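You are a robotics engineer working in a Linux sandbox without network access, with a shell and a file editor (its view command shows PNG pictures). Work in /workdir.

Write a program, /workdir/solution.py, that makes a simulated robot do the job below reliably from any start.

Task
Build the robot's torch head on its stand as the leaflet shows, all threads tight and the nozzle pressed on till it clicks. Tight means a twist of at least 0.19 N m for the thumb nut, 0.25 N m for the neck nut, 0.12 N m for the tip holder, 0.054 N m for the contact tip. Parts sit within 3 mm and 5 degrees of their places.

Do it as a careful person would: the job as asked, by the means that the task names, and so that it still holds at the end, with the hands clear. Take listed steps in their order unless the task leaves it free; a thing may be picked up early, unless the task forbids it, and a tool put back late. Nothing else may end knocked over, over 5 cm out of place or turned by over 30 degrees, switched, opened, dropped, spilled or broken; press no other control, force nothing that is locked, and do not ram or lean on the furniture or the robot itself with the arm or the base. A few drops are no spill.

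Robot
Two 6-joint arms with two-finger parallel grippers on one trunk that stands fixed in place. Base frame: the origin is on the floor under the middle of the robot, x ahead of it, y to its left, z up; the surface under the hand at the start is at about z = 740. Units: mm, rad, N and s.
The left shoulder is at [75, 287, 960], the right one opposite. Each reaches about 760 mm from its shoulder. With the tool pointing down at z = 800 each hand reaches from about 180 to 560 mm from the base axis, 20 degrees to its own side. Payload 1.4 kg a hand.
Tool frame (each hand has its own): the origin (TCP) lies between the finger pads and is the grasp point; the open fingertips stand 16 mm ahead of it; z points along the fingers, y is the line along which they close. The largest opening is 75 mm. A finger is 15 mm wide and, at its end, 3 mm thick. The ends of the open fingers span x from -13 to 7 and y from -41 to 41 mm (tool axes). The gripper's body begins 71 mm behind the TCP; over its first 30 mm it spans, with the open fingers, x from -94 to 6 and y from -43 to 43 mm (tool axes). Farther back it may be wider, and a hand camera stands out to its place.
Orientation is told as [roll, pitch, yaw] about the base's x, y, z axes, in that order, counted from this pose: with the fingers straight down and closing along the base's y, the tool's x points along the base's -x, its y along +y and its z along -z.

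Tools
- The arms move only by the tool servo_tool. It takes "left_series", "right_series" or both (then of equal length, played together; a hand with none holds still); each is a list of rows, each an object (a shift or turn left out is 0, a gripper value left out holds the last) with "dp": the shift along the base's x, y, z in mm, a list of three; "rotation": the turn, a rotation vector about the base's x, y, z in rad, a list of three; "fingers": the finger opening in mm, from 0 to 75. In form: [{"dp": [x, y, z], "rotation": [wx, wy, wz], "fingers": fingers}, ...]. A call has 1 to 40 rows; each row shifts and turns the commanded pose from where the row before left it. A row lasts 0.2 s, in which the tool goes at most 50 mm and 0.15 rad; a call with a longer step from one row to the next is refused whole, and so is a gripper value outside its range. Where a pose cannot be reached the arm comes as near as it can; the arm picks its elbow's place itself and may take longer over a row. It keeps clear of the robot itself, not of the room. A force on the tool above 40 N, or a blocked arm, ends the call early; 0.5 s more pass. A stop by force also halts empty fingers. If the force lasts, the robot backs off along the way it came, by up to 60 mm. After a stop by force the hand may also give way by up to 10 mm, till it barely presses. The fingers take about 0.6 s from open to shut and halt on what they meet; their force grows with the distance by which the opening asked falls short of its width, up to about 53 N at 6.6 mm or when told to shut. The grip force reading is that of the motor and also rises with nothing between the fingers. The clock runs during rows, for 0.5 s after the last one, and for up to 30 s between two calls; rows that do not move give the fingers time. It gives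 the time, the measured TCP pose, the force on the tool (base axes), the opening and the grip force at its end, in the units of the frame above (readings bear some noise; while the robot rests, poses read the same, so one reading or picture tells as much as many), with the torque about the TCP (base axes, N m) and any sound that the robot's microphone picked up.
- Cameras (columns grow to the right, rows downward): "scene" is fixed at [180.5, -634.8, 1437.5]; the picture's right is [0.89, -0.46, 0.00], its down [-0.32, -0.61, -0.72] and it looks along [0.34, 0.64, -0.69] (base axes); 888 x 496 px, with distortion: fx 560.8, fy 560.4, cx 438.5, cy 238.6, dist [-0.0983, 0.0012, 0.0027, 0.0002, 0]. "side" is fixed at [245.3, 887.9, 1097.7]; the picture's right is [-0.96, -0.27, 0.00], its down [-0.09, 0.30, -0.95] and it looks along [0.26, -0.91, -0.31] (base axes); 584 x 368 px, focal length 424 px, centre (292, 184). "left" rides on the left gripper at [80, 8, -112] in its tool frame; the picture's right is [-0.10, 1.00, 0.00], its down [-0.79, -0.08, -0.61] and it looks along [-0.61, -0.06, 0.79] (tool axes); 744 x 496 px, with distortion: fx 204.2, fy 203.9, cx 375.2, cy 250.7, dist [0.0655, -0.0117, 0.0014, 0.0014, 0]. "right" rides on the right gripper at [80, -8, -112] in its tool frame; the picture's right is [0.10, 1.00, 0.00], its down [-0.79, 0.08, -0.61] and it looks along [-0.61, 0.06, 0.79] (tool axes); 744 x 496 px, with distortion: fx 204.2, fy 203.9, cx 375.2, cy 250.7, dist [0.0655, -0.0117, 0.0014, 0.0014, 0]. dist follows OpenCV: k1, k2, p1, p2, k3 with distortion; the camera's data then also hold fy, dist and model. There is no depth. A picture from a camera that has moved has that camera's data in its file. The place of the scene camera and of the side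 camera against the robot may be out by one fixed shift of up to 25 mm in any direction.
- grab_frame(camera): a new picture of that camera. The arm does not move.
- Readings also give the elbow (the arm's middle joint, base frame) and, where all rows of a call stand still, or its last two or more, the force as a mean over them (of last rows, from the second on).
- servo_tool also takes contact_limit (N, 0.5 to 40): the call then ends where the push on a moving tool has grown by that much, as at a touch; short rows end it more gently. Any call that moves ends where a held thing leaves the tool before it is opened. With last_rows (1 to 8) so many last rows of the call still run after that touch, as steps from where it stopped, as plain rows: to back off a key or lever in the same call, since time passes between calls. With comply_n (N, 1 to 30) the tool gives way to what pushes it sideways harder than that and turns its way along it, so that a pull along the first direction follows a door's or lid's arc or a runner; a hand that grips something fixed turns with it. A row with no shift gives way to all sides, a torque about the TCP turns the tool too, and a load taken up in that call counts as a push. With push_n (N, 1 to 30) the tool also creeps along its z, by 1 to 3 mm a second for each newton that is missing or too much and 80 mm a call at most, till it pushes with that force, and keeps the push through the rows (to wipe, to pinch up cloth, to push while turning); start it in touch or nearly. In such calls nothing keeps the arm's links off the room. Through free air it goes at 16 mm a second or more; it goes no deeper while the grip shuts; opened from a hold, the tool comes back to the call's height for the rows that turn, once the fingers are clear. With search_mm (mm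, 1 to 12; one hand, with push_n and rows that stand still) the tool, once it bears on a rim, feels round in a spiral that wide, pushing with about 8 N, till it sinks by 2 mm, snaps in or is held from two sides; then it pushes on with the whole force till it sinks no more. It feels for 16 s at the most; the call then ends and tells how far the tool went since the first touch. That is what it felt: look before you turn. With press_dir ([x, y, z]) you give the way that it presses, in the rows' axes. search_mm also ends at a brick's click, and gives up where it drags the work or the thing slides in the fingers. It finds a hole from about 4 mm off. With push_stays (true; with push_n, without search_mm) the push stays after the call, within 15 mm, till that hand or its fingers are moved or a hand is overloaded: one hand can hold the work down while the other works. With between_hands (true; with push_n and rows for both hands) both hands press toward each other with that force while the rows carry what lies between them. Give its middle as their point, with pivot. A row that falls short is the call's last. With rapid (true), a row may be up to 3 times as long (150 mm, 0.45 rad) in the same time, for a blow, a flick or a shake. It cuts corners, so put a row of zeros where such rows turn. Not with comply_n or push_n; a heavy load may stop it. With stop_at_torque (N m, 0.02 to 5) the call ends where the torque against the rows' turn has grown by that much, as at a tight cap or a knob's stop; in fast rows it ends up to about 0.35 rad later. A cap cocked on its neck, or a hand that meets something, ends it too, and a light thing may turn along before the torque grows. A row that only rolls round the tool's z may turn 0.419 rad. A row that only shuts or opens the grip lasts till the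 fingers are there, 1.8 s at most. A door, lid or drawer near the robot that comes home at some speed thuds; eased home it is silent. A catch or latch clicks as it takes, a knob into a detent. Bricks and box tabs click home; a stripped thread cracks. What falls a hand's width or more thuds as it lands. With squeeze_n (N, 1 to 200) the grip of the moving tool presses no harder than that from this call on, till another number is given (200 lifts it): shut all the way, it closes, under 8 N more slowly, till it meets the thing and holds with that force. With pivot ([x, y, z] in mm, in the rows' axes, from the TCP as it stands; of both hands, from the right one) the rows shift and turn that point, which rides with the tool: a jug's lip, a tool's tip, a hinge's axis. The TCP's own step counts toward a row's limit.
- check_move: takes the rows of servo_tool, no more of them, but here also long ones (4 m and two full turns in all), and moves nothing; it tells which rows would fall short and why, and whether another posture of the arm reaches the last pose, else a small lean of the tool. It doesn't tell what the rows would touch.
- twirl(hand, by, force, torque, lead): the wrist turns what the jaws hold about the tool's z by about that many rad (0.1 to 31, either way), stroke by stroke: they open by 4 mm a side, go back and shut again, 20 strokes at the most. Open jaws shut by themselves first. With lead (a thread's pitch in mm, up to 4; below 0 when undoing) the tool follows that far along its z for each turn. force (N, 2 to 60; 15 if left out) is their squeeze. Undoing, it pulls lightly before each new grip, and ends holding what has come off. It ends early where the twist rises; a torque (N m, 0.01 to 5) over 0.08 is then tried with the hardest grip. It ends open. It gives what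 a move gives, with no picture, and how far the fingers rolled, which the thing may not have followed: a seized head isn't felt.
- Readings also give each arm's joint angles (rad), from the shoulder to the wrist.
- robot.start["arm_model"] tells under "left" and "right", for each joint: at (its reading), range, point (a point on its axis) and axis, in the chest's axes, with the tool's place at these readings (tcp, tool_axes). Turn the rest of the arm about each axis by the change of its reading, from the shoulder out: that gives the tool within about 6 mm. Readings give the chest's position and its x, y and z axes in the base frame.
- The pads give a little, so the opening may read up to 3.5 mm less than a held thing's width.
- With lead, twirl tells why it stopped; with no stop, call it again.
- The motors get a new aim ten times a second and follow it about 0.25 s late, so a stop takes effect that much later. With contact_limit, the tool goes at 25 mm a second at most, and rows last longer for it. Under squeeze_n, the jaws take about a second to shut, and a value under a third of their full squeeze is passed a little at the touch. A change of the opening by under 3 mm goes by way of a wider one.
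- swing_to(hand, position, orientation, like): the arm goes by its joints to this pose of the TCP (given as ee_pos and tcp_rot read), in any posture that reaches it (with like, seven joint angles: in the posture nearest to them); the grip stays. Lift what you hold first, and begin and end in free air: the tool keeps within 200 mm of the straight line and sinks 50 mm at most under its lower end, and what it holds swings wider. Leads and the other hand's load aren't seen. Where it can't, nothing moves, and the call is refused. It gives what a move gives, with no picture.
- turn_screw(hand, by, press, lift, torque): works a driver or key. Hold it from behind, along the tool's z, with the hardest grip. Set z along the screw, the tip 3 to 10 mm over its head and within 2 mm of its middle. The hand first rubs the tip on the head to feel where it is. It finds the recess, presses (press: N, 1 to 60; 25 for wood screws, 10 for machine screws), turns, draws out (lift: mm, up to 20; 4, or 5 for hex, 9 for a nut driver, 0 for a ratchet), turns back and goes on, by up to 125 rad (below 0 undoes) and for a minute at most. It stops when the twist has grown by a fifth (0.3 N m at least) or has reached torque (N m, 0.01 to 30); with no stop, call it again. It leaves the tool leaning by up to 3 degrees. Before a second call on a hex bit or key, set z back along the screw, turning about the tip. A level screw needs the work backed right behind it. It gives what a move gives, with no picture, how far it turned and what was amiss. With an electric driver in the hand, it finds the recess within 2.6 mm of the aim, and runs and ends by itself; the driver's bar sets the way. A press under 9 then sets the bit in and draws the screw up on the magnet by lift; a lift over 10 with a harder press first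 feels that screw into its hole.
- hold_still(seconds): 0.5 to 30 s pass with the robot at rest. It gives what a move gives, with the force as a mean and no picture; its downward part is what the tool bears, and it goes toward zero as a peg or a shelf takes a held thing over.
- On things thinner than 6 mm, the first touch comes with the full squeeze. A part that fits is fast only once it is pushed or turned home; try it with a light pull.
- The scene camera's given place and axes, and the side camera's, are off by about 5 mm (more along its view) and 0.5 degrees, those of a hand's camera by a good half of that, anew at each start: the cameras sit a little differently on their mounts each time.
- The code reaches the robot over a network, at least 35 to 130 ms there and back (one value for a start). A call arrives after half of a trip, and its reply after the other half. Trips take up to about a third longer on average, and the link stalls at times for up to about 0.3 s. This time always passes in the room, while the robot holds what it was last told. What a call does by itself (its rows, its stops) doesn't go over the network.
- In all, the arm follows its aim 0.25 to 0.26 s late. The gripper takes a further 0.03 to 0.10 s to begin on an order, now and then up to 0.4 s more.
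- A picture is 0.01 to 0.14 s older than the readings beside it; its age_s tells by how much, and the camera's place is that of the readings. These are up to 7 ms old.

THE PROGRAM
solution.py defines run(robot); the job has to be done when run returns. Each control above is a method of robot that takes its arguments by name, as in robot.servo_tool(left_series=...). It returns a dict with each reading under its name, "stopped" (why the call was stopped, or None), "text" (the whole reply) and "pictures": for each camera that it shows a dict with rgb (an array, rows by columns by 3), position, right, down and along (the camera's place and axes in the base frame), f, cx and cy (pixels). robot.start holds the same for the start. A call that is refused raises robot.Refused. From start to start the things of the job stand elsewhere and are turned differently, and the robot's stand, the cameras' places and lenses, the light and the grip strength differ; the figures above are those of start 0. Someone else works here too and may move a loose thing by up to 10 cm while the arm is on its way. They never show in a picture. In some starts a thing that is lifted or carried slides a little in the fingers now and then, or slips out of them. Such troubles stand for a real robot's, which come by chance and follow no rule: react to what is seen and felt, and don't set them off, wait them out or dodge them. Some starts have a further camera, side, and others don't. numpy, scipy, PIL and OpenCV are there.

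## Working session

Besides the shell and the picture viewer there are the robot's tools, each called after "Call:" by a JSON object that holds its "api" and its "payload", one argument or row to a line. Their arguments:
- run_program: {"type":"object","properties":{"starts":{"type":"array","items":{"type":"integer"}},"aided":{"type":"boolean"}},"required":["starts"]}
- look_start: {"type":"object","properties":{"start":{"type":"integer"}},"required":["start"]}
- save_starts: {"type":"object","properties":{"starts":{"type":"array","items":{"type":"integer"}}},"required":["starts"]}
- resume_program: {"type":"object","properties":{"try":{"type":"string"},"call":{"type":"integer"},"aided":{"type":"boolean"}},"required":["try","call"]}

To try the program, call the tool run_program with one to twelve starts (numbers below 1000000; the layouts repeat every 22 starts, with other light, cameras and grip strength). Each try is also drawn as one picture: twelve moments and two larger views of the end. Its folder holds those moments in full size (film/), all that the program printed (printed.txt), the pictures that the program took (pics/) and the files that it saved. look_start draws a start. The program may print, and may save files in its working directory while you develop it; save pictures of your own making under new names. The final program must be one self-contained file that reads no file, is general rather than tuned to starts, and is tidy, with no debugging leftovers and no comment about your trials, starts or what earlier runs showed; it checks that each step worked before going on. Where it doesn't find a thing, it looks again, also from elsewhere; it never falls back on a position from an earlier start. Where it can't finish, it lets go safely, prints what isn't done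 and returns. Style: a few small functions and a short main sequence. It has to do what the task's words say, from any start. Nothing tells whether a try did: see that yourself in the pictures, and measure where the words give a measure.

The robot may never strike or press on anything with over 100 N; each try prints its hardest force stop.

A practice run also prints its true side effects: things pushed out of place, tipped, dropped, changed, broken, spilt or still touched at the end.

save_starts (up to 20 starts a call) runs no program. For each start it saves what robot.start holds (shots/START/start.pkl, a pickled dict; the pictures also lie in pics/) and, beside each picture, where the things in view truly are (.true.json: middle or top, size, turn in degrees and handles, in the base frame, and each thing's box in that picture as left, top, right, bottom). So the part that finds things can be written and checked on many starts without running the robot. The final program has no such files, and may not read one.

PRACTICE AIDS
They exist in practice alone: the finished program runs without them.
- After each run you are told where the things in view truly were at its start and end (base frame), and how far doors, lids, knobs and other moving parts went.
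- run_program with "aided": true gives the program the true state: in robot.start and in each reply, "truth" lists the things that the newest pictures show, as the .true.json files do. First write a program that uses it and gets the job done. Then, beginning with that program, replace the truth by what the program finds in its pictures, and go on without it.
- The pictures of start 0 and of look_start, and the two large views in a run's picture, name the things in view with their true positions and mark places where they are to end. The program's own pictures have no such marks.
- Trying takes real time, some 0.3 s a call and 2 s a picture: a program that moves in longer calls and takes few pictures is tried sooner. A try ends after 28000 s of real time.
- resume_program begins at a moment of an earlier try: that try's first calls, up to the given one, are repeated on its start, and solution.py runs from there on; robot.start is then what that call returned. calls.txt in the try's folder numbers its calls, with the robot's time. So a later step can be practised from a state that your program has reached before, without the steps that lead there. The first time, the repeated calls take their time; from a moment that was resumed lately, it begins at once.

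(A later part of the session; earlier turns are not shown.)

```bash
cd /workdir; ls; wc -l src/*; cat mk.sh
```

```text
M_005_start0.pkl
M_005_start2.pkl
T_005_start0.pkl
T_005_start2.pkl
X_005_start0.pkl
__pycache__
ba.py
cal.py
dims.py
dry.py
ed.py
exp.py
exp2.py
exp_drag.py
exp_drop.py
exp_guard.py
exp_st.py
exp_survey.py
fitk.py
kin.py
lab.py
lg.sh
lib0.py
mask_left.png
mask_right.png
mk.sh
mkstate.py
o1.txt
o2.txt
off.py
pics
plot.py
prof.py
rect.py
runs
sfm.py
shots
show.py
solution.py
src
src_old1
src_old2
src_old3
src_old4
start0
t1.py
t10.py
t11.py
t12.py
t13.py
t2.py
t20.py
t21.py
t22.py
t23.py
t24.py
t25.py
t3.py
t30.py
t31.py
t32.py
t33.py
t34.py
t35.py
t36.py
t37.py
t38.py
t39.py
t4.py
t40.py
t41.py
t42.py
t5.py
t50.py
t51.py
t52.py
t53.py
t54.py
t55.py
t56.py
t57.py
t58.py
t59.py
t6.py
t60.py
t61.py
t7.py
t8.py
t9.py
top.txt
v
vis.py
  149 src/a_geom.py
  206 src/b_arm.py
  158 src/c_bench.py
  179 src/d_shape.py
   35 src/dev.py
  109 src/e_parts.py
  100 src/f_find.py
  116 src/g_plan.py
  182 src/h_cell.py
  449 src/i_handle.py
  148 src/j_main.py
 1831 total
#!/bin/bash
cd /workdir; cat src/[a-y]_*.py src/dev.py lab.py ${1:-exp.py} > solution.py; python3 -m py_compile solution.py
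```

```bash
cd /workdir; cat src/a_geom.py src/b_arm.py
```

```text
"""Builds the robot torch head on its stand, in the order of the leaflet.

Lengths are mm and angles rad. A pose is a pair (position, rotation matrix) in the bench's frame.
"""
import functools
import itertools
import operator
from dataclasses import dataclass

import cv2
import numpy as np
from scipy import ndimage
from scipy.spatial import ConvexHull
from scipy.spatial.distance import cdist
from scipy.spatial.transform import Rotation

TABLE = 740.0
UP = np.array([0.0, 0.0, 1.0])
DOWN = np.diag([-1.0, 1.0, -1.0])
HOME = np.zeros(3), np.eye(3)
norm, first = np.linalg.norm, operator.itemgetter(0)


class Trouble(Exception):
    """A step that did not work out."""


# ---------------------------------------------------------------- geometry

def turn(vector):
    return cv2.Rodrigues(np.asarray(vector, float))[0]


def turn_between(a, b):
    """The rotation vector that takes the axes a to the axes b."""
    m = b @ a.T
    sine = np.array([m[2, 1] - m[1, 2], m[0, 2] - m[2, 0], m[1, 0] - m[0, 1]]) / 2
    size = np.sqrt(sine @ sine) + 1e-12
    return sine * (np.arctan2(size, (m.trace() - 1) / 2) / size)


def tool_axes(yaw, pitch):
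    """Fingers that close along a level line and lean from straight down toward the heading yaw."""
    return turn([0, 0, yaw]) @ turn([0, -pitch, 0]) @ DOWN


def gap(a, b):
    """The shift and the turn from pose a to pose b, as six numbers."""
    return np.r_[b[0] - a[0], turn_between(a[1], b[1])]


def moved(pose, step):
    return pose[0] + step[:3], turn(step[3:]) @ pose[1]


def shifted(pose, shift):
    return pose[0] + shift, pose[1]


def lifted(pose, by):
    return shifted(pose, UP * by)


def attach(pose, inner):
    return pose[0] + pose[1] @ inner[0], pose[1] @ inner[1]


def local(pose, points):
    """The x, the y and the z of points in the pose's own axes."""
    at, axes = (part.astype(points.dtype) for part in pose)
    return (axes.T @ points.reshape(-1, 3).T - (at @ axes)[:, None]).reshape(3, *points.shape[:-1])


def inverse(pose):
    return -pose[1].T @ pose[0], pose[1].T


def line(a, b, mm, rad):
    """Poses from a (left out) to b, at most so far apart."""
    step = gap(a, b)
    n = int(max(norm(step[:3]) / mm, norm(step[3:]) / rad)) + 1
    return [moved(a, step * (i + 1) / n) for i in range(n)]


def tilted(pose):
    return pose[1][2, 2] < 0.95


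def lying(pose):
    return abs(pose[1][2, 2]) < 0.95


def wrapped(angle, period=2 * np.pi):
    return (angle + period / 2) % period - period / 2


def derivative(function, x, step=1e-4):
    """The value of a function of a vector, and its Jacobian."""
    value = function(x)
    return value, np.stack([(function(x + step * e) - value) / step for e in np.eye(len(x))], -1)


# ---------------------------------------------------------------- pictures

class View:
    """A picture with the pose of its camera."""

    def __init__(self, picture):
        self.raw, self.gain = np.asarray(picture["rgb"], np.uint8), np.ones(3, np.float32)
        axes = np.array([picture["right"], picture["down"], picture["along"]], float).T
        self.pose = np.array(picture["position"], float), Rotation.from_matrix(axes).as_matrix()
        self.focal = float(picture["f"]), float(picture.get("fy", picture["f"]))
        self.centre = float(picture["cx"]), float(picture["cy"])
        self.dist = [float(term) for term in picture.get("dist", [0] * 5)]
        self.hands = []

    @property
    def rgb(self):
        return self.raw * self.gain

    def project(self, points):
        x, y, depth = local(self.pose, points)
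        x, y = (side / np.maximum(depth, 1) for side in (x, y))
        r2 = x * x + y * y
        k1, k2, p1, p2, _ = self.dist
        gain = 1 + r2 * (k1 + r2 * k2) + 2 * (p1 * y + p2 * x)
        column = np.where((r2 < 4.2) & (depth > 1), (x * gain + p2 * r2) * self.focal[0] + self.centre[0], -1e4)
        return np.stack([column, (y * gain + p1 * r2) * self.focal[1] + self.centre[1]], -1)

    def sight(self, points):
        """Directions to points in the camera's axes, at unit depth."""
        q = (points - self.pose[0]) @ self.pose[1]
        return q / q[..., 2:]


def sample(image, pixels, outside=0):
    """The image's values at pixels of any shape."""
    flat = pixels.reshape(-1, 2).astype(np.float32)
    padded = np.vstack([flat, np.zeros((1024 - len(flat) % 1024, 2), np.float32)]).reshape(-1, 1024, 2)
    values = cv2.remap(image, padded, None, cv2.INTER_LINEAR, borderValue=(outside,) * 4)
    return values.reshape(-1, *image.shape[2:])[:len(flat)].reshape(pixels.shape[:-1] + image.shape[2:])


def blur(image, sigma):
    return cv2.GaussianBlur(image, (0, 0), sigma)


def disc(radius):
    return cv2.getStructuringElement(cv2.MORPH_ELLIPSE, (2 * radius + 1,) * 2)


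# ---------------------------------------------------------------- the arms

# An arm's errors: joint zeros, camera shift and turn, base shift and tilt, sag of joints 2 to 5 per N m,
# and the stiffness of the elbow, by which it stays more bent than it reads when nearly straight.
USUAL_ERRORS = np.r_[np.radians(np.r_[0, 0.7, [0] * 14, -0.9, 0.015, 0.01, 0.56, 0.76]), 0.003]
ERROR_SPREAD = np.r_[0.03, 0.012, 0.015, 0.05, 0.025, 0.04, [2.8] * 3, [0.004] * 3, [2.5] * 3, 0.004, 0.008,
                     0.0003, 0.0007, 0.002, 0.003, 0.01]
FOLD = np.array([0, -0.49, 1, -0.51, 0, 0])
SHOULDER, WRIST = np.array([20, 0, 40.9]), np.array([-44, 0, -166.3])
LINKS = np.array([264.0, 252.24, 74.0])
LINK_WEIGHTS = np.array([14.4, 9.6, 4.6, 3.9, 6.9])
STICKING = np.radians([0.03, 0.15, 0.03, 0.42, 0.35, 0.5])
WRIST_PACE = 0.065      # per row; a faster wrist trails behind the other joints
FULL_OPEN = 75.0


class Chain:
    """An arm's kinematics, as its motors read them and as they truly are.

    Its angles are the bearing, the three bends in the arm's plane, the wrist's swing out of it, and the roll.
    """

    def __init__(self, model, chest):
        joints = [0, 1, 3, 4, 5, 6]
        self.base = np.array(model["point"][0]) + chest
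        q = self.solve((np.array(model["tcp"]) + chest, np.transpose(model["tool_axes"])))
        signs = np.sign(np.sum(np.array(model["axis"])[joints] * self.forward(q)[2], axis=1))
        self.range = np.sort((np.array(model["range"]).T - model["at"])[:, joints] * signs + q, axis=0)

    def forward(self, q):
        """The tool's pose; the places of shoulder, elbow, forearm's end and wrist; the joints' axes."""
        slopes, swung = np.cumsum(q[1:4]), turn(UP * q[0])
        places = self.base + np.cumsum([SHOULDER, *(LINKS * [np.sin(slopes), 0 * slopes, np.cos(slopes)]).T], 0) @ swung.T
        bent = swung @ turn([0, slopes[2] - np.pi, 0])
        axes = bent @ turn([q[4], 0, 0]) @ turn(UP * q[5]) @ DOWN
        return (places[3] - axes @ WRIST, axes), places, np.array([UP, *[swung[:, 1]] * 3, bent[:, 0], -axes[:, 2]])

    def solve(self, pose):
        """The angles that reach the pose, or None."""
        wrist = pose[0] + pose[1] @ WRIST - self.base
        bearing = np.arctan2(wrist[1], wrist[0])
        m = turn(-UP * bearing) @ pose[1] @ DOWN
        slope = np.arctan2(m[0, 2], m[2, 2]) + np.pi
        out = np.hypot(*wrist[:2]) - SHOULDER[0] - LINKS[2] * np.sin(slope)
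        up = wrist[2] - SHOULDER[2] - LINKS[2] * np.cos(slope)
        cosine = (out ** 2 + up ** 2 - LINKS[:2] @ LINKS[:2]) / (2 * LINKS[0] * LINKS[1])
        if abs(cosine) > 1.0005:
            return None
        elbow = np.arccos(np.clip(cosine, -1, 1))
        lean = np.arctan2(out, up) - np.arctan2(LINKS[1] * np.sin(elbow), LINKS[0] + LINKS[1] * np.cos(elbow))
        return np.array([bearing, lean, elbow, slope - lean - elbow, -np.arcsin(m[1, 2]), np.arctan2(m[1, 0], m[1, 1])])

    def bending(self, q, errors):
        """By how much the joints truly stand off their readings."""
        tool, places, axes = self.forward(q)
        masses = np.vstack([(places[:3] + places[1:]) / 2, tool[0] + [[-44, 0, -130], [-40, 0, -90]] @ tool[1].T])
        levers = np.array([LINK_WEIGHTS[i:] @ (masses[i:] - places[i]) for i in range(4)]) / 1000
        return errors[:6] + np.r_[0, errors[17:21] * (levers[:, 0] * axes[1:5, 1] - levers[:, 1] * axes[1:5, 0]), 0]

    def true_pose(self, q, errors):
        q = q + FOLD * (np.sqrt(abs(q[2] ** 2 + errors[21] / max(q[2], 0.2) ** 2)) - q[2])
        return displaced(self.forward(q + self.bending(q, errors))[0], np.r_[errors[12:17], 0], self.base)

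    def true_solve(self, pose, errors):
        q = self.solve(displaced(shifted(pose, -errors[12:15]), np.r_[0, 0, 0, -errors[15:17], 0], self.base))
        if q is not None:
            q = q - self.bending(q - errors[:6], errors)
            if q[2] > 0 and q[2] ** 4 > 4 * errors[21]:
                return q + FOLD * (np.sqrt((q[2] ** 2 + np.sqrt(q[2] ** 4 - 4 * errors[21])) / 2) - q[2])


class Arm:
    """One arm, told and asked in true poses."""

    def __init__(self, robot, side):
        self.robot, self.side, self.sign = robot, side, 1 if side == "left" else -1
        self.chain = Chain(robot.start["arm_model"][side], np.array(robot.start["chest position"]))
        self.errors, self.offset, self.clicks = USUAL_ERRORS, np.zeros(6), 0
        self.mount = self.holds = self.held = None
        self.note(robot.start)
        self.command = self.read_pose

    def note(self, reply):
        self.reply = reply
        self.read_pose = self.read("ee_pos"), Rotation.from_euler("xyz", self.read("tcp_rot")).as_matrix() @ DOWN
        self.q = self.chain.solve(self.read_pose)

    def read(self, name):
        return np.array(self.reply[f"{self.side}_{name}"], float)

    @property
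    def pose(self):
        return self.pose_at(self.q)

    @property
    def opening(self):
        return float(self.read("opening"))

    def pose_at(self, q):
        return moved(self.chain.true_pose(q, self.errors), self.offset)

    @property
    def foot(self):
        """Where the foot of the held part is."""
        return attach(self.pose, self.held)[0]

    def bearing(self, point):
        return np.arctan2(point[1] - self.chain.base[1], point[0] - self.chain.base[0])

    def outward(self, point):
        return turn(UP * self.bearing(point))[:, 0]

    def load(self, pose):
        """What the hand holds, as a list of things, with the tool at this pose."""
        return [] if self.holds is None else [(self.holds.shape, attach(pose, self.held))]

    def reach(self, pose, margin=1.0):
        """The angles that reach the pose at ease, or None."""
        q = self.chain.true_solve(moved(pose, -self.offset), self.errors)
        spare = margin * np.array([0.1, 0.1, 0.2, 0.07, 0.1, 0.08])
        if q is not None and q[2] > 0.25 * margin and np.all((self.chain.range[0] + spare < q) & (q < self.chain.range[1] - spare)):
            return q

    def camera_pose(self, tool, errors):
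        return attach(tool, (self.mount[0] + errors[6:9], turn(errors[9:12]) @ self.mount[1]))

    def trust(self, view):
        """Takes the view's pose as the truth about the hand."""
        tool = attach(view.pose, inverse(self.camera_pose(HOME, self.errors)))
        self.offset = gap(self.chain.true_pose(self.q, self.errors), tool)

    def send(self, aims, wait=0, fingers=None, **options):
        """Leads the command through these joint angles, then rests for some rows; tells why it stopped, if it did."""
        rows, command = [], self.command
        for q in aims:
            for pose in line(command, self.chain.forward(q)[0], 45, 0.14):
                step = gap(command, pose)
                rows.append({"dp": step[:3].round(1).tolist(), "rotation": step[3:].round(3).tolist()})
                command = moved(command, np.r_[rows[-1]["dp"], rows[-1]["rotation"]])
        rows += [{"dp": [0, 0, 0]} for _ in range(wait)]
        if fingers is not None:
            rows[0]["fingers"] = float(fingers)
        for done in range(0, len(rows), 40):
            self.note(self.robot.servo_tool(**{f"{self.side}_series": rows[done:done + 40]}, **options))
            text = self.reply["text"]
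            stopped = self.reply["stopped"] or next((sign for sign in ("out of reach", "leant on") if sign in text), None)
            self.clicks += any(row.startswith("heard") and ("snap" in row or "click" in row) for row in text.split("\n"))
            self.command = self.read_pose if stopped else command
            if self.holds and (self.opening < self.holds.width - 4 or "left the tool" in text):
                lost, self.holds = self.holds, None
                raise Trouble(f"the {lost.name} has left the fingers")
            if stopped:
                return stopped

    def grip(self, opening, squeeze=200):
        self.send([], 1, fingers=min(opening, FULL_OPEN), squeeze_n=squeeze)

    def follow(self, poses, wait=3, **options):
        """Goes through true poses, ahead of each joint by what its friction holds back."""
        aims, q = [], self.q
        for pose in poses:
            last, q = q, self.reach(pose, 0)
            if q is None:
                raise Trouble(f"the {self.side} arm does not reach {pose[0].round()}")
            rows = int(abs(q[3] - last[3]) / WRIST_PACE) + 1
            aims += list(np.linspace(last, q, rows + 1)[1:] + STICKING * np.clip((q - last) / 0.002, -1, 1))
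        return self.send(aims, wait, **options)

    def go(self, pose, mm=12, rad=0.1, **options):
        return self.follow(line(self.pose, pose, mm, rad), **options)

    def nudge(self, shift, drop):
        """Goes on downward, and shifts the tool a little by the two joints that stick least."""
        slope = derivative(lambda q: self.chain.forward(q)[0][0], self.q)[1]
        bend = np.linalg.solve(slope[:2, [0, 2]], shift)
        q = self.chain.solve(lifted(self.command, -drop - slope[2, 2] * bend[1]))
        if q is None:
            raise Trouble(f"the {self.side} arm is at the end of its reach")
        q[[0, 2]] += bend
        return self.send([q], 1)

    def relax(self):
        """Stops pressing on what the hand has met."""
        self.send([self.q], 2)

    def settle(self, goal, within=1.0, tries=3):
        """Brings the free hand to the pose, and learns from each miss where its command stands."""
        for attempt in range(tries):
            miss = gap(self.pose, goal)
            if norm(miss[:3]) < within and norm(miss[3:]) < 0.025:
                return
            if attempt and norm(miss[:3]) < 25:
                self.command = moved(self.command, -0.4 * miss)
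            self.go(goal)

    def look(self):
        """A picture from the hand, placed by the kinematics."""
        view = View(self.robot.grab_frame(camera=self.side)["pictures"][self.side])
        if self.mount is None:
            self.mount = attach(inverse(self.read_pose), view.pose)
        view.arm, view.q = self, self.chain.solve(attach(view.pose, inverse(self.mount)))
        view.pose = self.camera_pose(self.pose_at(view.q), self.errors)
        balance(view)
        return view
```

```bash
cd /workdir; cat src/c_bench.py src/d_shape.py src/e_parts.py
```

```text
# ---------------------------------------------------------------- the bench as a measuring surface

BENCH_COLOUR = np.array([80.0, 96.0, 72.0])
CELL = 1.25
GRID = np.stack([*np.meshgrid(np.arange(170, 900, CELL), np.arange(-720, 820, CELL), indexing="ij")], -1)
GRID = np.concatenate([GRID, np.full_like(GRID[..., :1], TABLE)], -1).astype(np.float32)


def greenness(rgb):
    logs = np.log(rgb + 4)
    return logs[..., 1] - (logs[..., 0] + logs[..., 2]) / 2


def balance(view):
    """Scales the picture's colours so that the bench has its usual one, and marks the bench's pixels."""
    soft = blur(view.rgb, 1.0)
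    green = (greenness(soft) > 0.12) & (soft[..., 1] > 25) & (soft[..., 1] > soft[..., 0])
    if green.sum() > 2000:
        view.gain = (BENCH_COLOUR / np.median(soft[green][::7], axis=0)).astype(np.float32)
    soft = blur(view.rgb, 0.6)
    view.bench = np.uint8((greenness(soft) > 0.115) & (soft[..., 1] > 1.07 * soft[..., 0]) & (soft[..., 1] > 14))


def texture(view):
    """The bench's grain as seen from straight above: grid window, grain and its weight."""
    height = view.pose[0][2] - TABLE
    reach = min(2.8 * height + 30, 680)
    low = np.maximum((view.pose[0][:2] - reach - GRID[0, 0, :2]) / CELL, 0).astype(int)
    high = np.maximum((view.pose[0][:2] + reach - GRID[0, 0, :2]) / CELL, low + 16).astype(int)
    window = np.s_[low[0]:high[0], low[1]:high[1]]
    coarse = GRID[window][::8, ::8]
    shown = np.argwhere((sample(view.bench, view.project(coarse)) > 0) & (norm(coarse - view.pose[0], axis=-1) < reach))
    if len(shown):
        low, high = low + 8 * shown.min(0), low + 8 * shown.max(0) + 16
        window = np.s_[low[0]:high[0], low[1]:high[1]]
    pixels, distance = view.project(GRID[window]), np.sqrt((local(view.pose, GRID[window]) ** 2).sum(0))
    clear = cv2.erode(view.bench, disc(3)).astype(np.float32)
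    seen = ((sample(clear, pixels) > 0.99) & (distance < reach)).astype(np.float32)
    light = sample(np.log(view.raw @ view.gain + 10), pixels) * seen
    fine, coarse = (blur(light, s) / (blur(seen, s) + 1e-4) for s in (0.8, 5))
    weight = seen * blur(seen, 3) ** 2 * np.minimum(1, 5e4 * height / distance ** 3 * 1.5)
    return window, (fine - coarse) * seen, weight.astype(np.float32)


def specks(view):
    """Features of the grain: where they seem to lie, their lines of sight, and their descriptors."""
    window, grain, weight = texture(view)
    image = np.clip(128 + 1100 * grain, 0, 255).astype(np.uint8)
    keys, codes = cv2.SIFT_create(1200, contrastThreshold=0.02).detectAndCompute(
        image, cv2.erode((weight > 0).astype(np.uint8), disc(3)))
    points = np.tile(GRID[window][0, 0].astype(float), (len(keys), 1))
    points[:, :2] += CELL * (np.reshape([key.pt[::-1] for key in keys], (-1, 2)) - 0.25)
    return points, view.sight(points), codes


def common_specks(a, b):
    """The lines of sight, in each of two pictures, to the features that both show."""
    pairs = np.zeros((0, 2), int)
    if min(len(a[0]), len(b[0])) > 20:
        near = (cdist(a[0], b[0]) < 110).astype(np.uint8)
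        best = [m[0] for m in cv2.BFMatcher().knnMatch(a[2], b[2], 2, mask=near)
                if len(m) == 2 and m[0].distance < 0.78 * m[1].distance]
        if len(best) >= 14:
            pairs = np.array([(m.queryIdx, m.trainIdx) for m in best])
            good = cv2.findHomography(a[0][pairs[:, 0], :2], b[0][pairs[:, 1], :2], cv2.RANSAC, 1.5)[1].ravel() > 0
            pairs = pairs[good & (good.sum() >= 14)]
    pairs = pairs[::len(pairs) // 80 + 1]
    return a[1][pairs[:, 0]], b[1][pairs[:, 1]]


def disagreement(poses, sights):
    """How far, in pixels, two cameras disagree about points on the bench."""
    rays = [sight @ axes.T for (_, axes), sight in zip(poses, sights)]
    points = sum(at + ray * (TABLE - at[2]) / ray[:, 2:] for (at, _), ray in zip(poses, rays)) / 2
    seen = [(points - at) @ axes for at, axes in poses]
    return 204 * np.hstack([(q / q[:, 2:] - sight)[:, :2] for q, sight in zip(seen, sights)])


def calibrate(arms, views):
    """Finds the true pose of each view and the errors of each arm from the grain that the views share."""
    features = [specks(view) for view in views]
    ties = [(i, j, common_specks(features[i], features[j])) for i in range(len(views)) for j in range(i)]
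    ties = [tie for tie in ties if len(tie[2][0])]
    count, size = 6 * len(views), len(ERROR_SPREAD)
    play = np.array([0.5, 0.5, 0.4, 0.0015, 0.0015, 0.002])
    for tolerance in (40, 20, 8, 3, 1.5, 0.8, 0.6, 0.6):
        normal, pull = np.zeros((count + 2 * size,) * 2), np.zeros(count + 2 * size)

        def add(index, miss, slope):
            normal[np.ix_(index, index)] += slope.T @ slope
            pull[index] -= slope.T @ miss

        for i, j, sights in ties:
            miss, slope = derivative(lambda x: disagreement(
                [moved(views[i].pose, x[:6]), moved(views[j].pose, x[6:])], sights), np.zeros(12), 1e-6)
            weight = 2 / np.hypot(1, norm(miss, axis=1, keepdims=True) / tolerance)
            add(np.r_[6 * i:6 * i + 6, 6 * j:6 * j + 6], (miss * weight).ravel(),
                (slope * weight[..., None]).reshape(-1, 12))
        for k, arm in enumerate(arms):
            index = count + k * size + np.arange(size)
            add(index, (arm.errors - USUAL_ERRORS) / ERROR_SPREAD, np.diag(1 / ERROR_SPREAD))
            for i, view in enumerate(views):
                if view.arm is arm:
                    miss, slope = derivative(lambda e: gap(view.pose, arm.camera_pose(
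                        arm.chain.true_pose(view.q, e), e)) / play, arm.errors, 1e-6)
                    add(np.r_[6 * i:6 * i + 6, index], miss, np.hstack([-np.diag(1 / play), slope]))
        step = np.linalg.solve(normal, pull)
        for view, change in zip(views, step[:count].reshape(-1, 6)):
            view.pose = moved(view.pose, change)
        for arm, change in zip(arms, step[count:].reshape(2, -1)):
            arm.errors = arm.errors + change
    tied = {i for tie in ties for i in tie[:2]}
    return [view for i, view in enumerate(views) if i in tied]


class Bench:
    """A map of the bench's grain, by which a picture tells exactly where its camera was."""

    def __init__(self, views):
        self.total, self.weight = (np.zeros(GRID.shape[:2], np.float32) for _ in range(2))
        for view in views:
            self.add(view)

    def add(self, view):
        window, grain, weight = texture(view)
        self.total[window] += grain * weight
        self.weight[window] += weight

    def place(self, view):
        """Corrects the view's pose; tells how well the grain then agrees (0 to 1)."""
        window, grain, weight = texture(view)
        known = self.total[window] / (self.weight[window] + 0.02)
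        weight = weight * self.weight[window] / (self.weight[window] + 0.1)
        cells = np.argwhere(weight > 0.03)
        if len(cells) < 1500:
            return 0.0
        cells = cells[::len(cells) // 40000 + 1]
        guess, origin = view.pose, GRID[window][0, 0, :2]
        sights, weight = view.sight(GRID[window][tuple(cells.T)]), weight[tuple(cells.T)]
        stiffness = np.diag(1 / np.array([1.5, 1.5, 0.8, 0.004, 0.004, 0.004]) ** 2)
        for sigma in (2.5, 2.5, 1.2, 1.2, 0.5, 0.5, 0.5):
            seen, model = blur(grain, sigma)[tuple(cells.T)], blur(known, sigma)
            rays = sights @ view.pose[1].T
            rays *= (TABLE - view.pose[0][2]) / rays[:, 2:]
            value, gx, gy = sample(np.dstack([model, *np.gradient(model, CELL)]),
                                   ((view.pose[0][:2] + rays[:, :2] - origin) / CELL)[:, ::-1]).T
            along = np.c_[gx, gy, -(gx * rays[:, 0] + gy * rays[:, 1]) / rays[:, 2]]
            slope, miss = np.hstack([along, np.cross(rays, along)]), seen - value
            noise = 1.5 * np.median(np.abs(miss)) + 1e-6
            trust = weight / (1 + (miss / (3 * noise)) ** 2) / (12 * noise ** 2)
            view.pose = moved(view.pose, np.linalg.solve(
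                (slope.T * trust) @ slope + stiffness, slope.T @ (trust * miss) - stiffness @ gap(guess, view.pose)))
        agreement = (trust * seen) @ value / np.sqrt((trust @ seen ** 2) * (trust @ value ** 2) + 1e-12)
        if agreement < 0.3:
            view.pose = guess
        return agreement


# ---------------------------------------------------------------- shapes, and fitting them to pictures

class Solid:
    """An upright solid: a profile of (radius, height) swept round a rectangle of half sizes core."""

    def __init__(self, profile, core=(0, 0), at=(0, 0), bore=0.0):
        self.radii, self.heights = np.array(profile, float).T
        self.core, self.at, self.bore = np.array(core, float), np.array(at, float), bore
        self.extent = norm(self.core + np.abs(self.at)) + self.radii.max(), self.heights[-1]
        rims = [*profile, (bore, self.heights[-1])] if bore else profile
        self.rims = np.vstack([self.rim(*rim) for rim in rims])

    def rim(self, radius, height):
        """Points and tangents round the solid."""
        angles = (np.arange(80) + 0.5) * np.pi / 40
        ring = np.c_[np.cos(angles), np.sin(angles)]
        loop = radius * ring + self.core * np.sign(ring) + self.at
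        loop = np.vstack([loop, loop[:1]])
        length = np.r_[0, np.cumsum(norm(np.diff(loop, axis=0), axis=1))]
        along = np.arange(0.3, length[-1] - 0.3, max(1.2, length[-1] / 150))
        here, ahead = (np.c_[np.interp(s, length, loop[:, 0]), np.interp(s, length, loop[:, 1]), 0 * s + height]
                       for s in (along, along + 0.1))
        return np.hstack([here, (ahead - here) * 10])

    def edges(self, eye):
        """The rims and the sides' outlines from an eye."""
        z = np.arange(self.heights[0] + 0.9, self.heights[-1] - 0.5, 1.2)
        radius = np.interp(z, self.heights, self.radii)
        slope = np.clip((np.interp(z + 0.01, self.heights, self.radii) - radius) / 0.01, -1, 1)
        found = [self.rims]
        for corner in np.unique(self.core * [[1, 1], [1, -1], [-1, 1], [-1, -1]] + 0.0, axis=0) + self.at:
            away = eye[:2] - corner
            cosine = (radius + slope * (eye[2] - z)) / norm(away)
            for side in (1, -1):
                angle = np.arctan2(away[1], away[0]) + side * np.arccos(np.clip(cosine, -1, 1))
                ring = np.c_[np.cos(angle), np.sin(angle)]
                edge = np.c_[corner + radius[:, None] * ring, z, slope[:, None] * ring, 0 * z + 1]
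                found.append(edge[np.abs(cosine) < 1])
        return np.vstack(found)

    def distance(self, x, y, z):
        """Roughly how far points lie outside the solid (below zero within it)."""
        if self.at.any() or self.core.any():
            x, y = (np.maximum(np.abs(side - at) - core, 0) for side, at, core in zip((x, y), self.at, self.core))
        radius = self.radii[0] if self.radii[0] == self.radii[-1] else np.interp(z, self.heights, self.radii)
        side, end = np.sqrt(x * x + y * y) - radius, np.maximum(self.heights[0] - z, z - self.heights[-1])
        return np.where((side > 0) & (end > 0), np.sqrt(side * side + end * end), np.maximum(side, end))


class Wedge:
    """The convex solid round some upright rectangles, each given as (z, x from, x to, y from, y to)."""

    def __init__(self, *levels):
        corners = np.array([(x, y, z) for z, *sides in levels for x in sides[:2] for y in sides[2:]])
        self.planes = np.unique(ConvexHull(corners).equations.round(6), axis=0)
        self.extent = norm(corners[:, :2], axis=1).max(), corners[:, 2].max()

    def distance(self, x, y, z):
        return functools.reduce(np.maximum, (a * x + b * y + c * z + d for a, b, c, d in self.planes.tolist()))


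@functools.lru_cache
def hand_shape(opening):
    fingers = [Wedge((17, -6, 7, side * opening / 2, side * (opening / 2 + 4)),
                     (-72, -72, 7, side * opening / 2, side * (opening / 2 + 38))) for side in (1, -1)]
    return [*fingers, Wedge((-68, -95, 7, -46, 46), (-105, -95, 7, -46, 46)), tube(30, -260, -100, at=(-44, 0))]


def distance_to(shape, pose, points):
    own = local(pose, points)
    return functools.reduce(np.minimum, (solid.distance(*own) for solid in shape))


def standing(x, y, z, yaw=0.0):
    return np.array([x, y, z], float), turn([0, 0, yaw])


def heading(pose):
    return np.arctan2(pose[1][1, 0] - pose[1][0, 1], pose[1][0, 0] + pose[1][1, 1])


def visible_edges(things, view, others=(), within=None):
    """Points on the things' edges that the view shows, and the normals of these edges in the picture.

    A thing is a pair (shape, pose); others only hide, and within is a ball (middle, radius) to keep to.
    """
    edges = np.vstack([solid.edges((view.pose[0] - at) @ axes).reshape(-1, 2, 3) @ axes.T + [at, 0 * at]
                       for shape, (at, axes) in things for solid in shape])
    if within is not None:
        edges = edges[norm(edges[:, 0] - within[0], axis=1) < within[1]]
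    pixels = view.project(edges[:, 0])
    along = view.project(edges[:, 0] + 0.1 * edges[:, 1]) - pixels
    seen = np.all((pixels > 4) & (pixels < np.subtract(view.raw.shape[1::-1], 5)), axis=1) & (norm(along, axis=1) > 1e-3)
    points, along = edges[seen, 0], along[seen]
    rays = view.pose[0] - points
    steps = np.minimum(np.r_[0, np.geomspace(0.8, 200, 36)] / norm(rays, axis=1, keepdims=True), 0.8)
    rays = points[:, None] + steps[..., None] * rays[:, None]
    for thing in [*things, *others, *view.hands]:
        if distance_to(*thing, rays[::15, ::2]).min(initial=99) < 15:
            seen = distance_to(*thing, rays).min(1) > -0.3
            points, along, rays = points[seen], along[seen], rays[seen]
    return points, along[:, ::-1] * [1, -1] / norm(along, axis=1, keepdims=True)


@functools.lru_cache(maxsize=5)
def slopes(view):
    """The products of the picture's slopes along columns and rows, with hue counting more than brightness."""
    tone = cv2.transform(blur(np.sqrt(view.rgb + 2), 0.7), 2.5 * np.eye(3) - 0.5)
    gx, gy = (cv2.Sobel(tone, -1, *way, ksize=1, scale=0.5) for way in ((1, 0), (0, 1)))
    return cv2.merge([cv2.transform(product, np.ones((1, 3))) for product in (gx * gx, 2 * gx * gy, gy * gy)])


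def contrast(view, pixels, normals):
    """How sharply the colour changes at these pixels along these normals."""
    xx, xy, yy = np.moveaxis(sample(slopes(view), pixels), -1, 0)
    nx, ny = normals[..., 0], normals[..., 1]
    return np.sqrt(np.maximum(xx * nx * nx + xy * nx * ny + yy * ny * ny, 0))


def displaced(pose, step, about):
    """The pose after a step that turns about another point."""
    axes = turn(step[3:])
    return about + step[:3] + axes @ (pose[0] - about), axes @ pose[1]


def edge_scores(things, views, steps, **seeing):
    """For each small step of the things, the share of their edges that the views bear out."""
    total, count = np.zeros(len(steps)), 0
    for view in views:
        points, normals = visible_edges(things, view, **seeing)
        points, normals = points[::len(points) // 250 + 1], normals[::len(points) // 250 + 1]
        ways = np.r_[np.eye(3)[:, None] + 0 * points, np.cross(np.eye(3)[:, None], points - things[0][1][0])]
        tried = points + np.tensordot(steps, ways, 1)
        strength = contrast(view, view.project(tried.astype(np.float32)), normals.astype(np.float32))
        total, count = total + (strength / (strength + 0.8)).sum(1), count + len(points)
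    return total / max(count, 30 * len(views))


def fit(things, views, spread, **seeing):
    """The step, about the first thing's origin, after which the things' edges match the views best, and its score.

    The columns of spread are the steps (shift and turn) by which the things are likely to be off.
    """
    ways, origin = spread.shape[1], things[0][1][0]
    tries = np.random.default_rng(0).normal(size=(min(5 ** (ways + 1), 1500), ways))
    scores = edge_scores(things, views, tries @ spread.T, **seeing)
    x = tries[np.argmax(scores - 0.004 * (tries ** 2).sum(1))]
    offsets = np.arange(-3.5, 3.6, 0.25)
    for width in (1.2, 0.8, 0.6):
        now = [(shape, displaced(pose, spread @ x, origin)) for shape, pose in things]
        rows, strengths = [], []
        for view in views:
            points, normals = visible_edges(now, view, **seeing)
            pixels, slope = derivative(lambda d: view.project(
                points + spread[:3] @ d + np.cross(spread[3:] @ d, points - now[0][1][0])), np.zeros(ways))
            rows.append(np.einsum("ni,nij->nj", normals, slope))
            strengths.append(contrast(view, pixels[:, None] + offsets[:, None] * normals[:, None], normals[:, None]))
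        rows, strengths, step = np.vstack(rows), np.vstack(strengths) ** 2, np.zeros(ways)
        for _ in range(12):
            weights = strengths * np.exp(-0.5 * ((offsets - (rows @ step)[:, None]) / width) ** 2)
            total = weights.sum(1) + 1e-9
            trust = total / (total + 2.5 * width) / 1.5
            pull = rows.T @ (trust * (weights @ offsets) / total) - x
            step = np.linalg.solve((rows.T * trust) @ rows + np.eye(ways), pull)
        x = x + step
    now = [(shape, displaced(pose, spread @ x, origin)) for shape, pose in things]
    return spread @ x, edge_scores(now, views, np.zeros((1, 6)), **seeing)[0]


def fitted(shape, pose, views, spread, **seeing):
    step, score = fit([(shape, pose)], views, spread, **seeing)
    return moved(pose, step), score


def leeway(*sizes):
    """A spread for fit: so far along x, y, z and about them."""
    return np.diag(np.r_[sizes, [0] * (6 - len(sizes))])[:, np.flatnonzero(sizes)]


# ---------------------------------------------------------------- the parts

def tube(radius, low, high, **more):
    return Solid([(radius, low), (radius, high)], **more)


def hole(radius, height, **more):
    return tube(radius, height - 0.01, height, **more)


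@dataclass(eq=False)
class Part:
    """A thing on the bench. Heights on the stand and in the rack are those of its foot over the bench."""
    name: str
    colours: str
    shape: list
    low: float = 0          # the fingertips' height over its foot
    width: float = 0        # between the fingers
    entry: float = 0        # where it first meets what is built
    seat: float = 0         # where it ends
    free: float = 0         # how far over the seat its thread or its catch takes
    lead: float = 0         # the thread's pitch
    tight: float = 0        # the twist that the thread needs, in N m
    stud: float = 0         # its place along the stand
    slot: tuple = ()        # its place along the rack and its height there
    period: float = 0       # the turn after which it looks the same; 0 if it is round
    pose: tuple = None
    done: bool = False

    @property
    def radius(self):
        return max(solid.extent[0] for solid in self.shape)

    @property
    def height(self):
        return max(solid.extent[1] for solid in self.shape)

    @property
    def top(self):
        return shape_balls(*self.thing)[:, 2].max()

    @property
    def squeeze(self):
        """The grip at which the fingers slip at about twice the twist that is needed."""
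        return 4200 * self.tight / self.width

    @property
    def thing(self):
        return self.shape, self.pose

    def size(self, pose):
        """The radius of the room that it takes up on the bench."""
        return np.hypot(self.radius, self.height / 2) if tilted(pose) else self.radius

    def at(self, height, x=0, pose=None):
        """The point at this height of the part's own."""
        return attach(pose or self.pose, standing(x, 0, height))[0]

    def rests(self):
        """The poses, with its middle over the origin, in which a round part can lie on its side or stand on its head."""
        outline = np.vstack([np.c_[side * (solid.radii + solid.core[0]), solid.heights]
                             for solid in self.shape for side in (1, -1)])
        hull, middle = ConvexHull(outline), np.array([0, self.height / 2])
        headed = len(self.shape) > 1 and self.height < 2 * self.radius
        for (a, b), (ny, nz, depth) in zip(outline[hull.simplices], hull.equations):
            share = (middle - a) @ (b - a) / norm(b - a) ** 2
            if self.period < np.pi and (ny < -0.5 or headed and nz > 0.99) and -0.15 < share < 1.15:
                axes = turn([np.arctan2(-ny, -nz), 0, 0])
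                yield np.array([0, -axes[1, 2] * self.height / 2, -depth]), axes


def kit():
    """The leaflet, the stand, the rack, and the parts in the leaflet's order."""
    studs = [(50, 0), (-50, 0)]
    return [
        Part("leaflet", "white", [Wedge((0, -4, 200, -215, 215), (270, 130, 160, -215, 215))]),
        Part("stand", "brown black white red pink",
             [tube(3, 0, 9.7, core=(87, 42)), tube(23.8, 9.7, 27.7, core=(42, 0)),
              *(tube(3.6, 27.7, 61.5, at=stud) for stud in studs)], period=np.pi),
        Part("rack", "brown black brass", [tube(0.5, 0, 41.5, core=(83.7, 19.5))], period=np.pi),
        Part("insulating plate", "brown pink",
             [tube(24, 0, 10, core=(42, 0)), hole(7.7, 10), *(hole(4.2, 10, at=stud) for stud in studs)],
             low=2.5, width=48, entry=61.5, seat=27.7, period=np.pi),
        Part("torch body", "white brass black",
             [tube(24, 0, 7.7, core=(42, 0)), tube(20, 7.7, 39.7), tube(14, 39.7, 51.7),
              hole(0.4, 51.7, core=(6.7, 6.7)), *(hole(4.2, 7.7, at=stud) for stud in studs)],
             low=18, width=40, entry=61.5, seat=37.7, period=np.pi),
        *(Part("thumb nut", "black", [tube(7.5, 0, 8), tube(11.8, 8, 17.5, bore=4.25)],
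               low=6, width=23.6, entry=61.5, seat=45.2, free=7.6, lead=1.25, tight=0.19, stud=x) for x, _ in studs),
        Part("rubber boot", "black", [tube(25.3, 0, 29.7, bore=20.7)], low=12, width=50.6, entry=77.4, seat=46.1),
        Part("torch neck", "white brass",
             [tube(0.4, 0, 18, core=(6.3, 6.3)), tube(12, 18, 21.5), tube(8.75, 21.5, 63), tube(6.5, 63, 77),
              tube(4.75, 77, 88, bore=3)], low=36, width=17.5, entry=89.4, seat=72, slot=(60, 24), period=np.pi / 2),
        Part("neck nut", "red", [tube(18.7, 0, 18.4, bore=9.2), hole(14, 0.01)],
             low=4, width=37.4, entry=120, seat=79.6, free=5.7, lead=1.5, tight=0.25),
        Part("wire liner", "brass", [tube(2, 0, 38), tube(4.3, 38, 48)],
             low=40, width=8.3, entry=160, seat=122, slot=(0, 4)),
        Part("insulator sleeve", "white", [tube(14.4, 0, 2.7), tube(11.6, 2.7, 13.7, bore=7.2)],
             low=5.5, width=23.2, entry=149.5, seat=135.8),
        Part("tip holder", "brass", [tube(8.2, 0, 23.8), tube(5, 23.8, 35.6, bore=3)],
             low=8, width=16.4, entry=170, seat=149.7, free=4, lead=1.0, tight=0.12),
        Part("gas diffuser", "pink", [tube(9.9, 0, 11.3, bore=5.7)], low=3, width=19.8, entry=185.3, seat=173.3),
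        Part("contact tip", "brown", [tube(2.7, 0, 7), Solid([(4.75, 7), (4.75, 24), (2.5, 31)])],
             low=11, width=9.5, entry=185.3, seat=178.4, free=3.8, lead=1.0, tight=0.054, slot=(-55, 35)),
        Part("gas nozzle", "brown", [Solid([(14.2, 0), (14.2, 47), (9.6, 73.8)], bore=7.7)],
             low=28, width=28.4, entry=184.8, seat=140, free=7),
    ]
```

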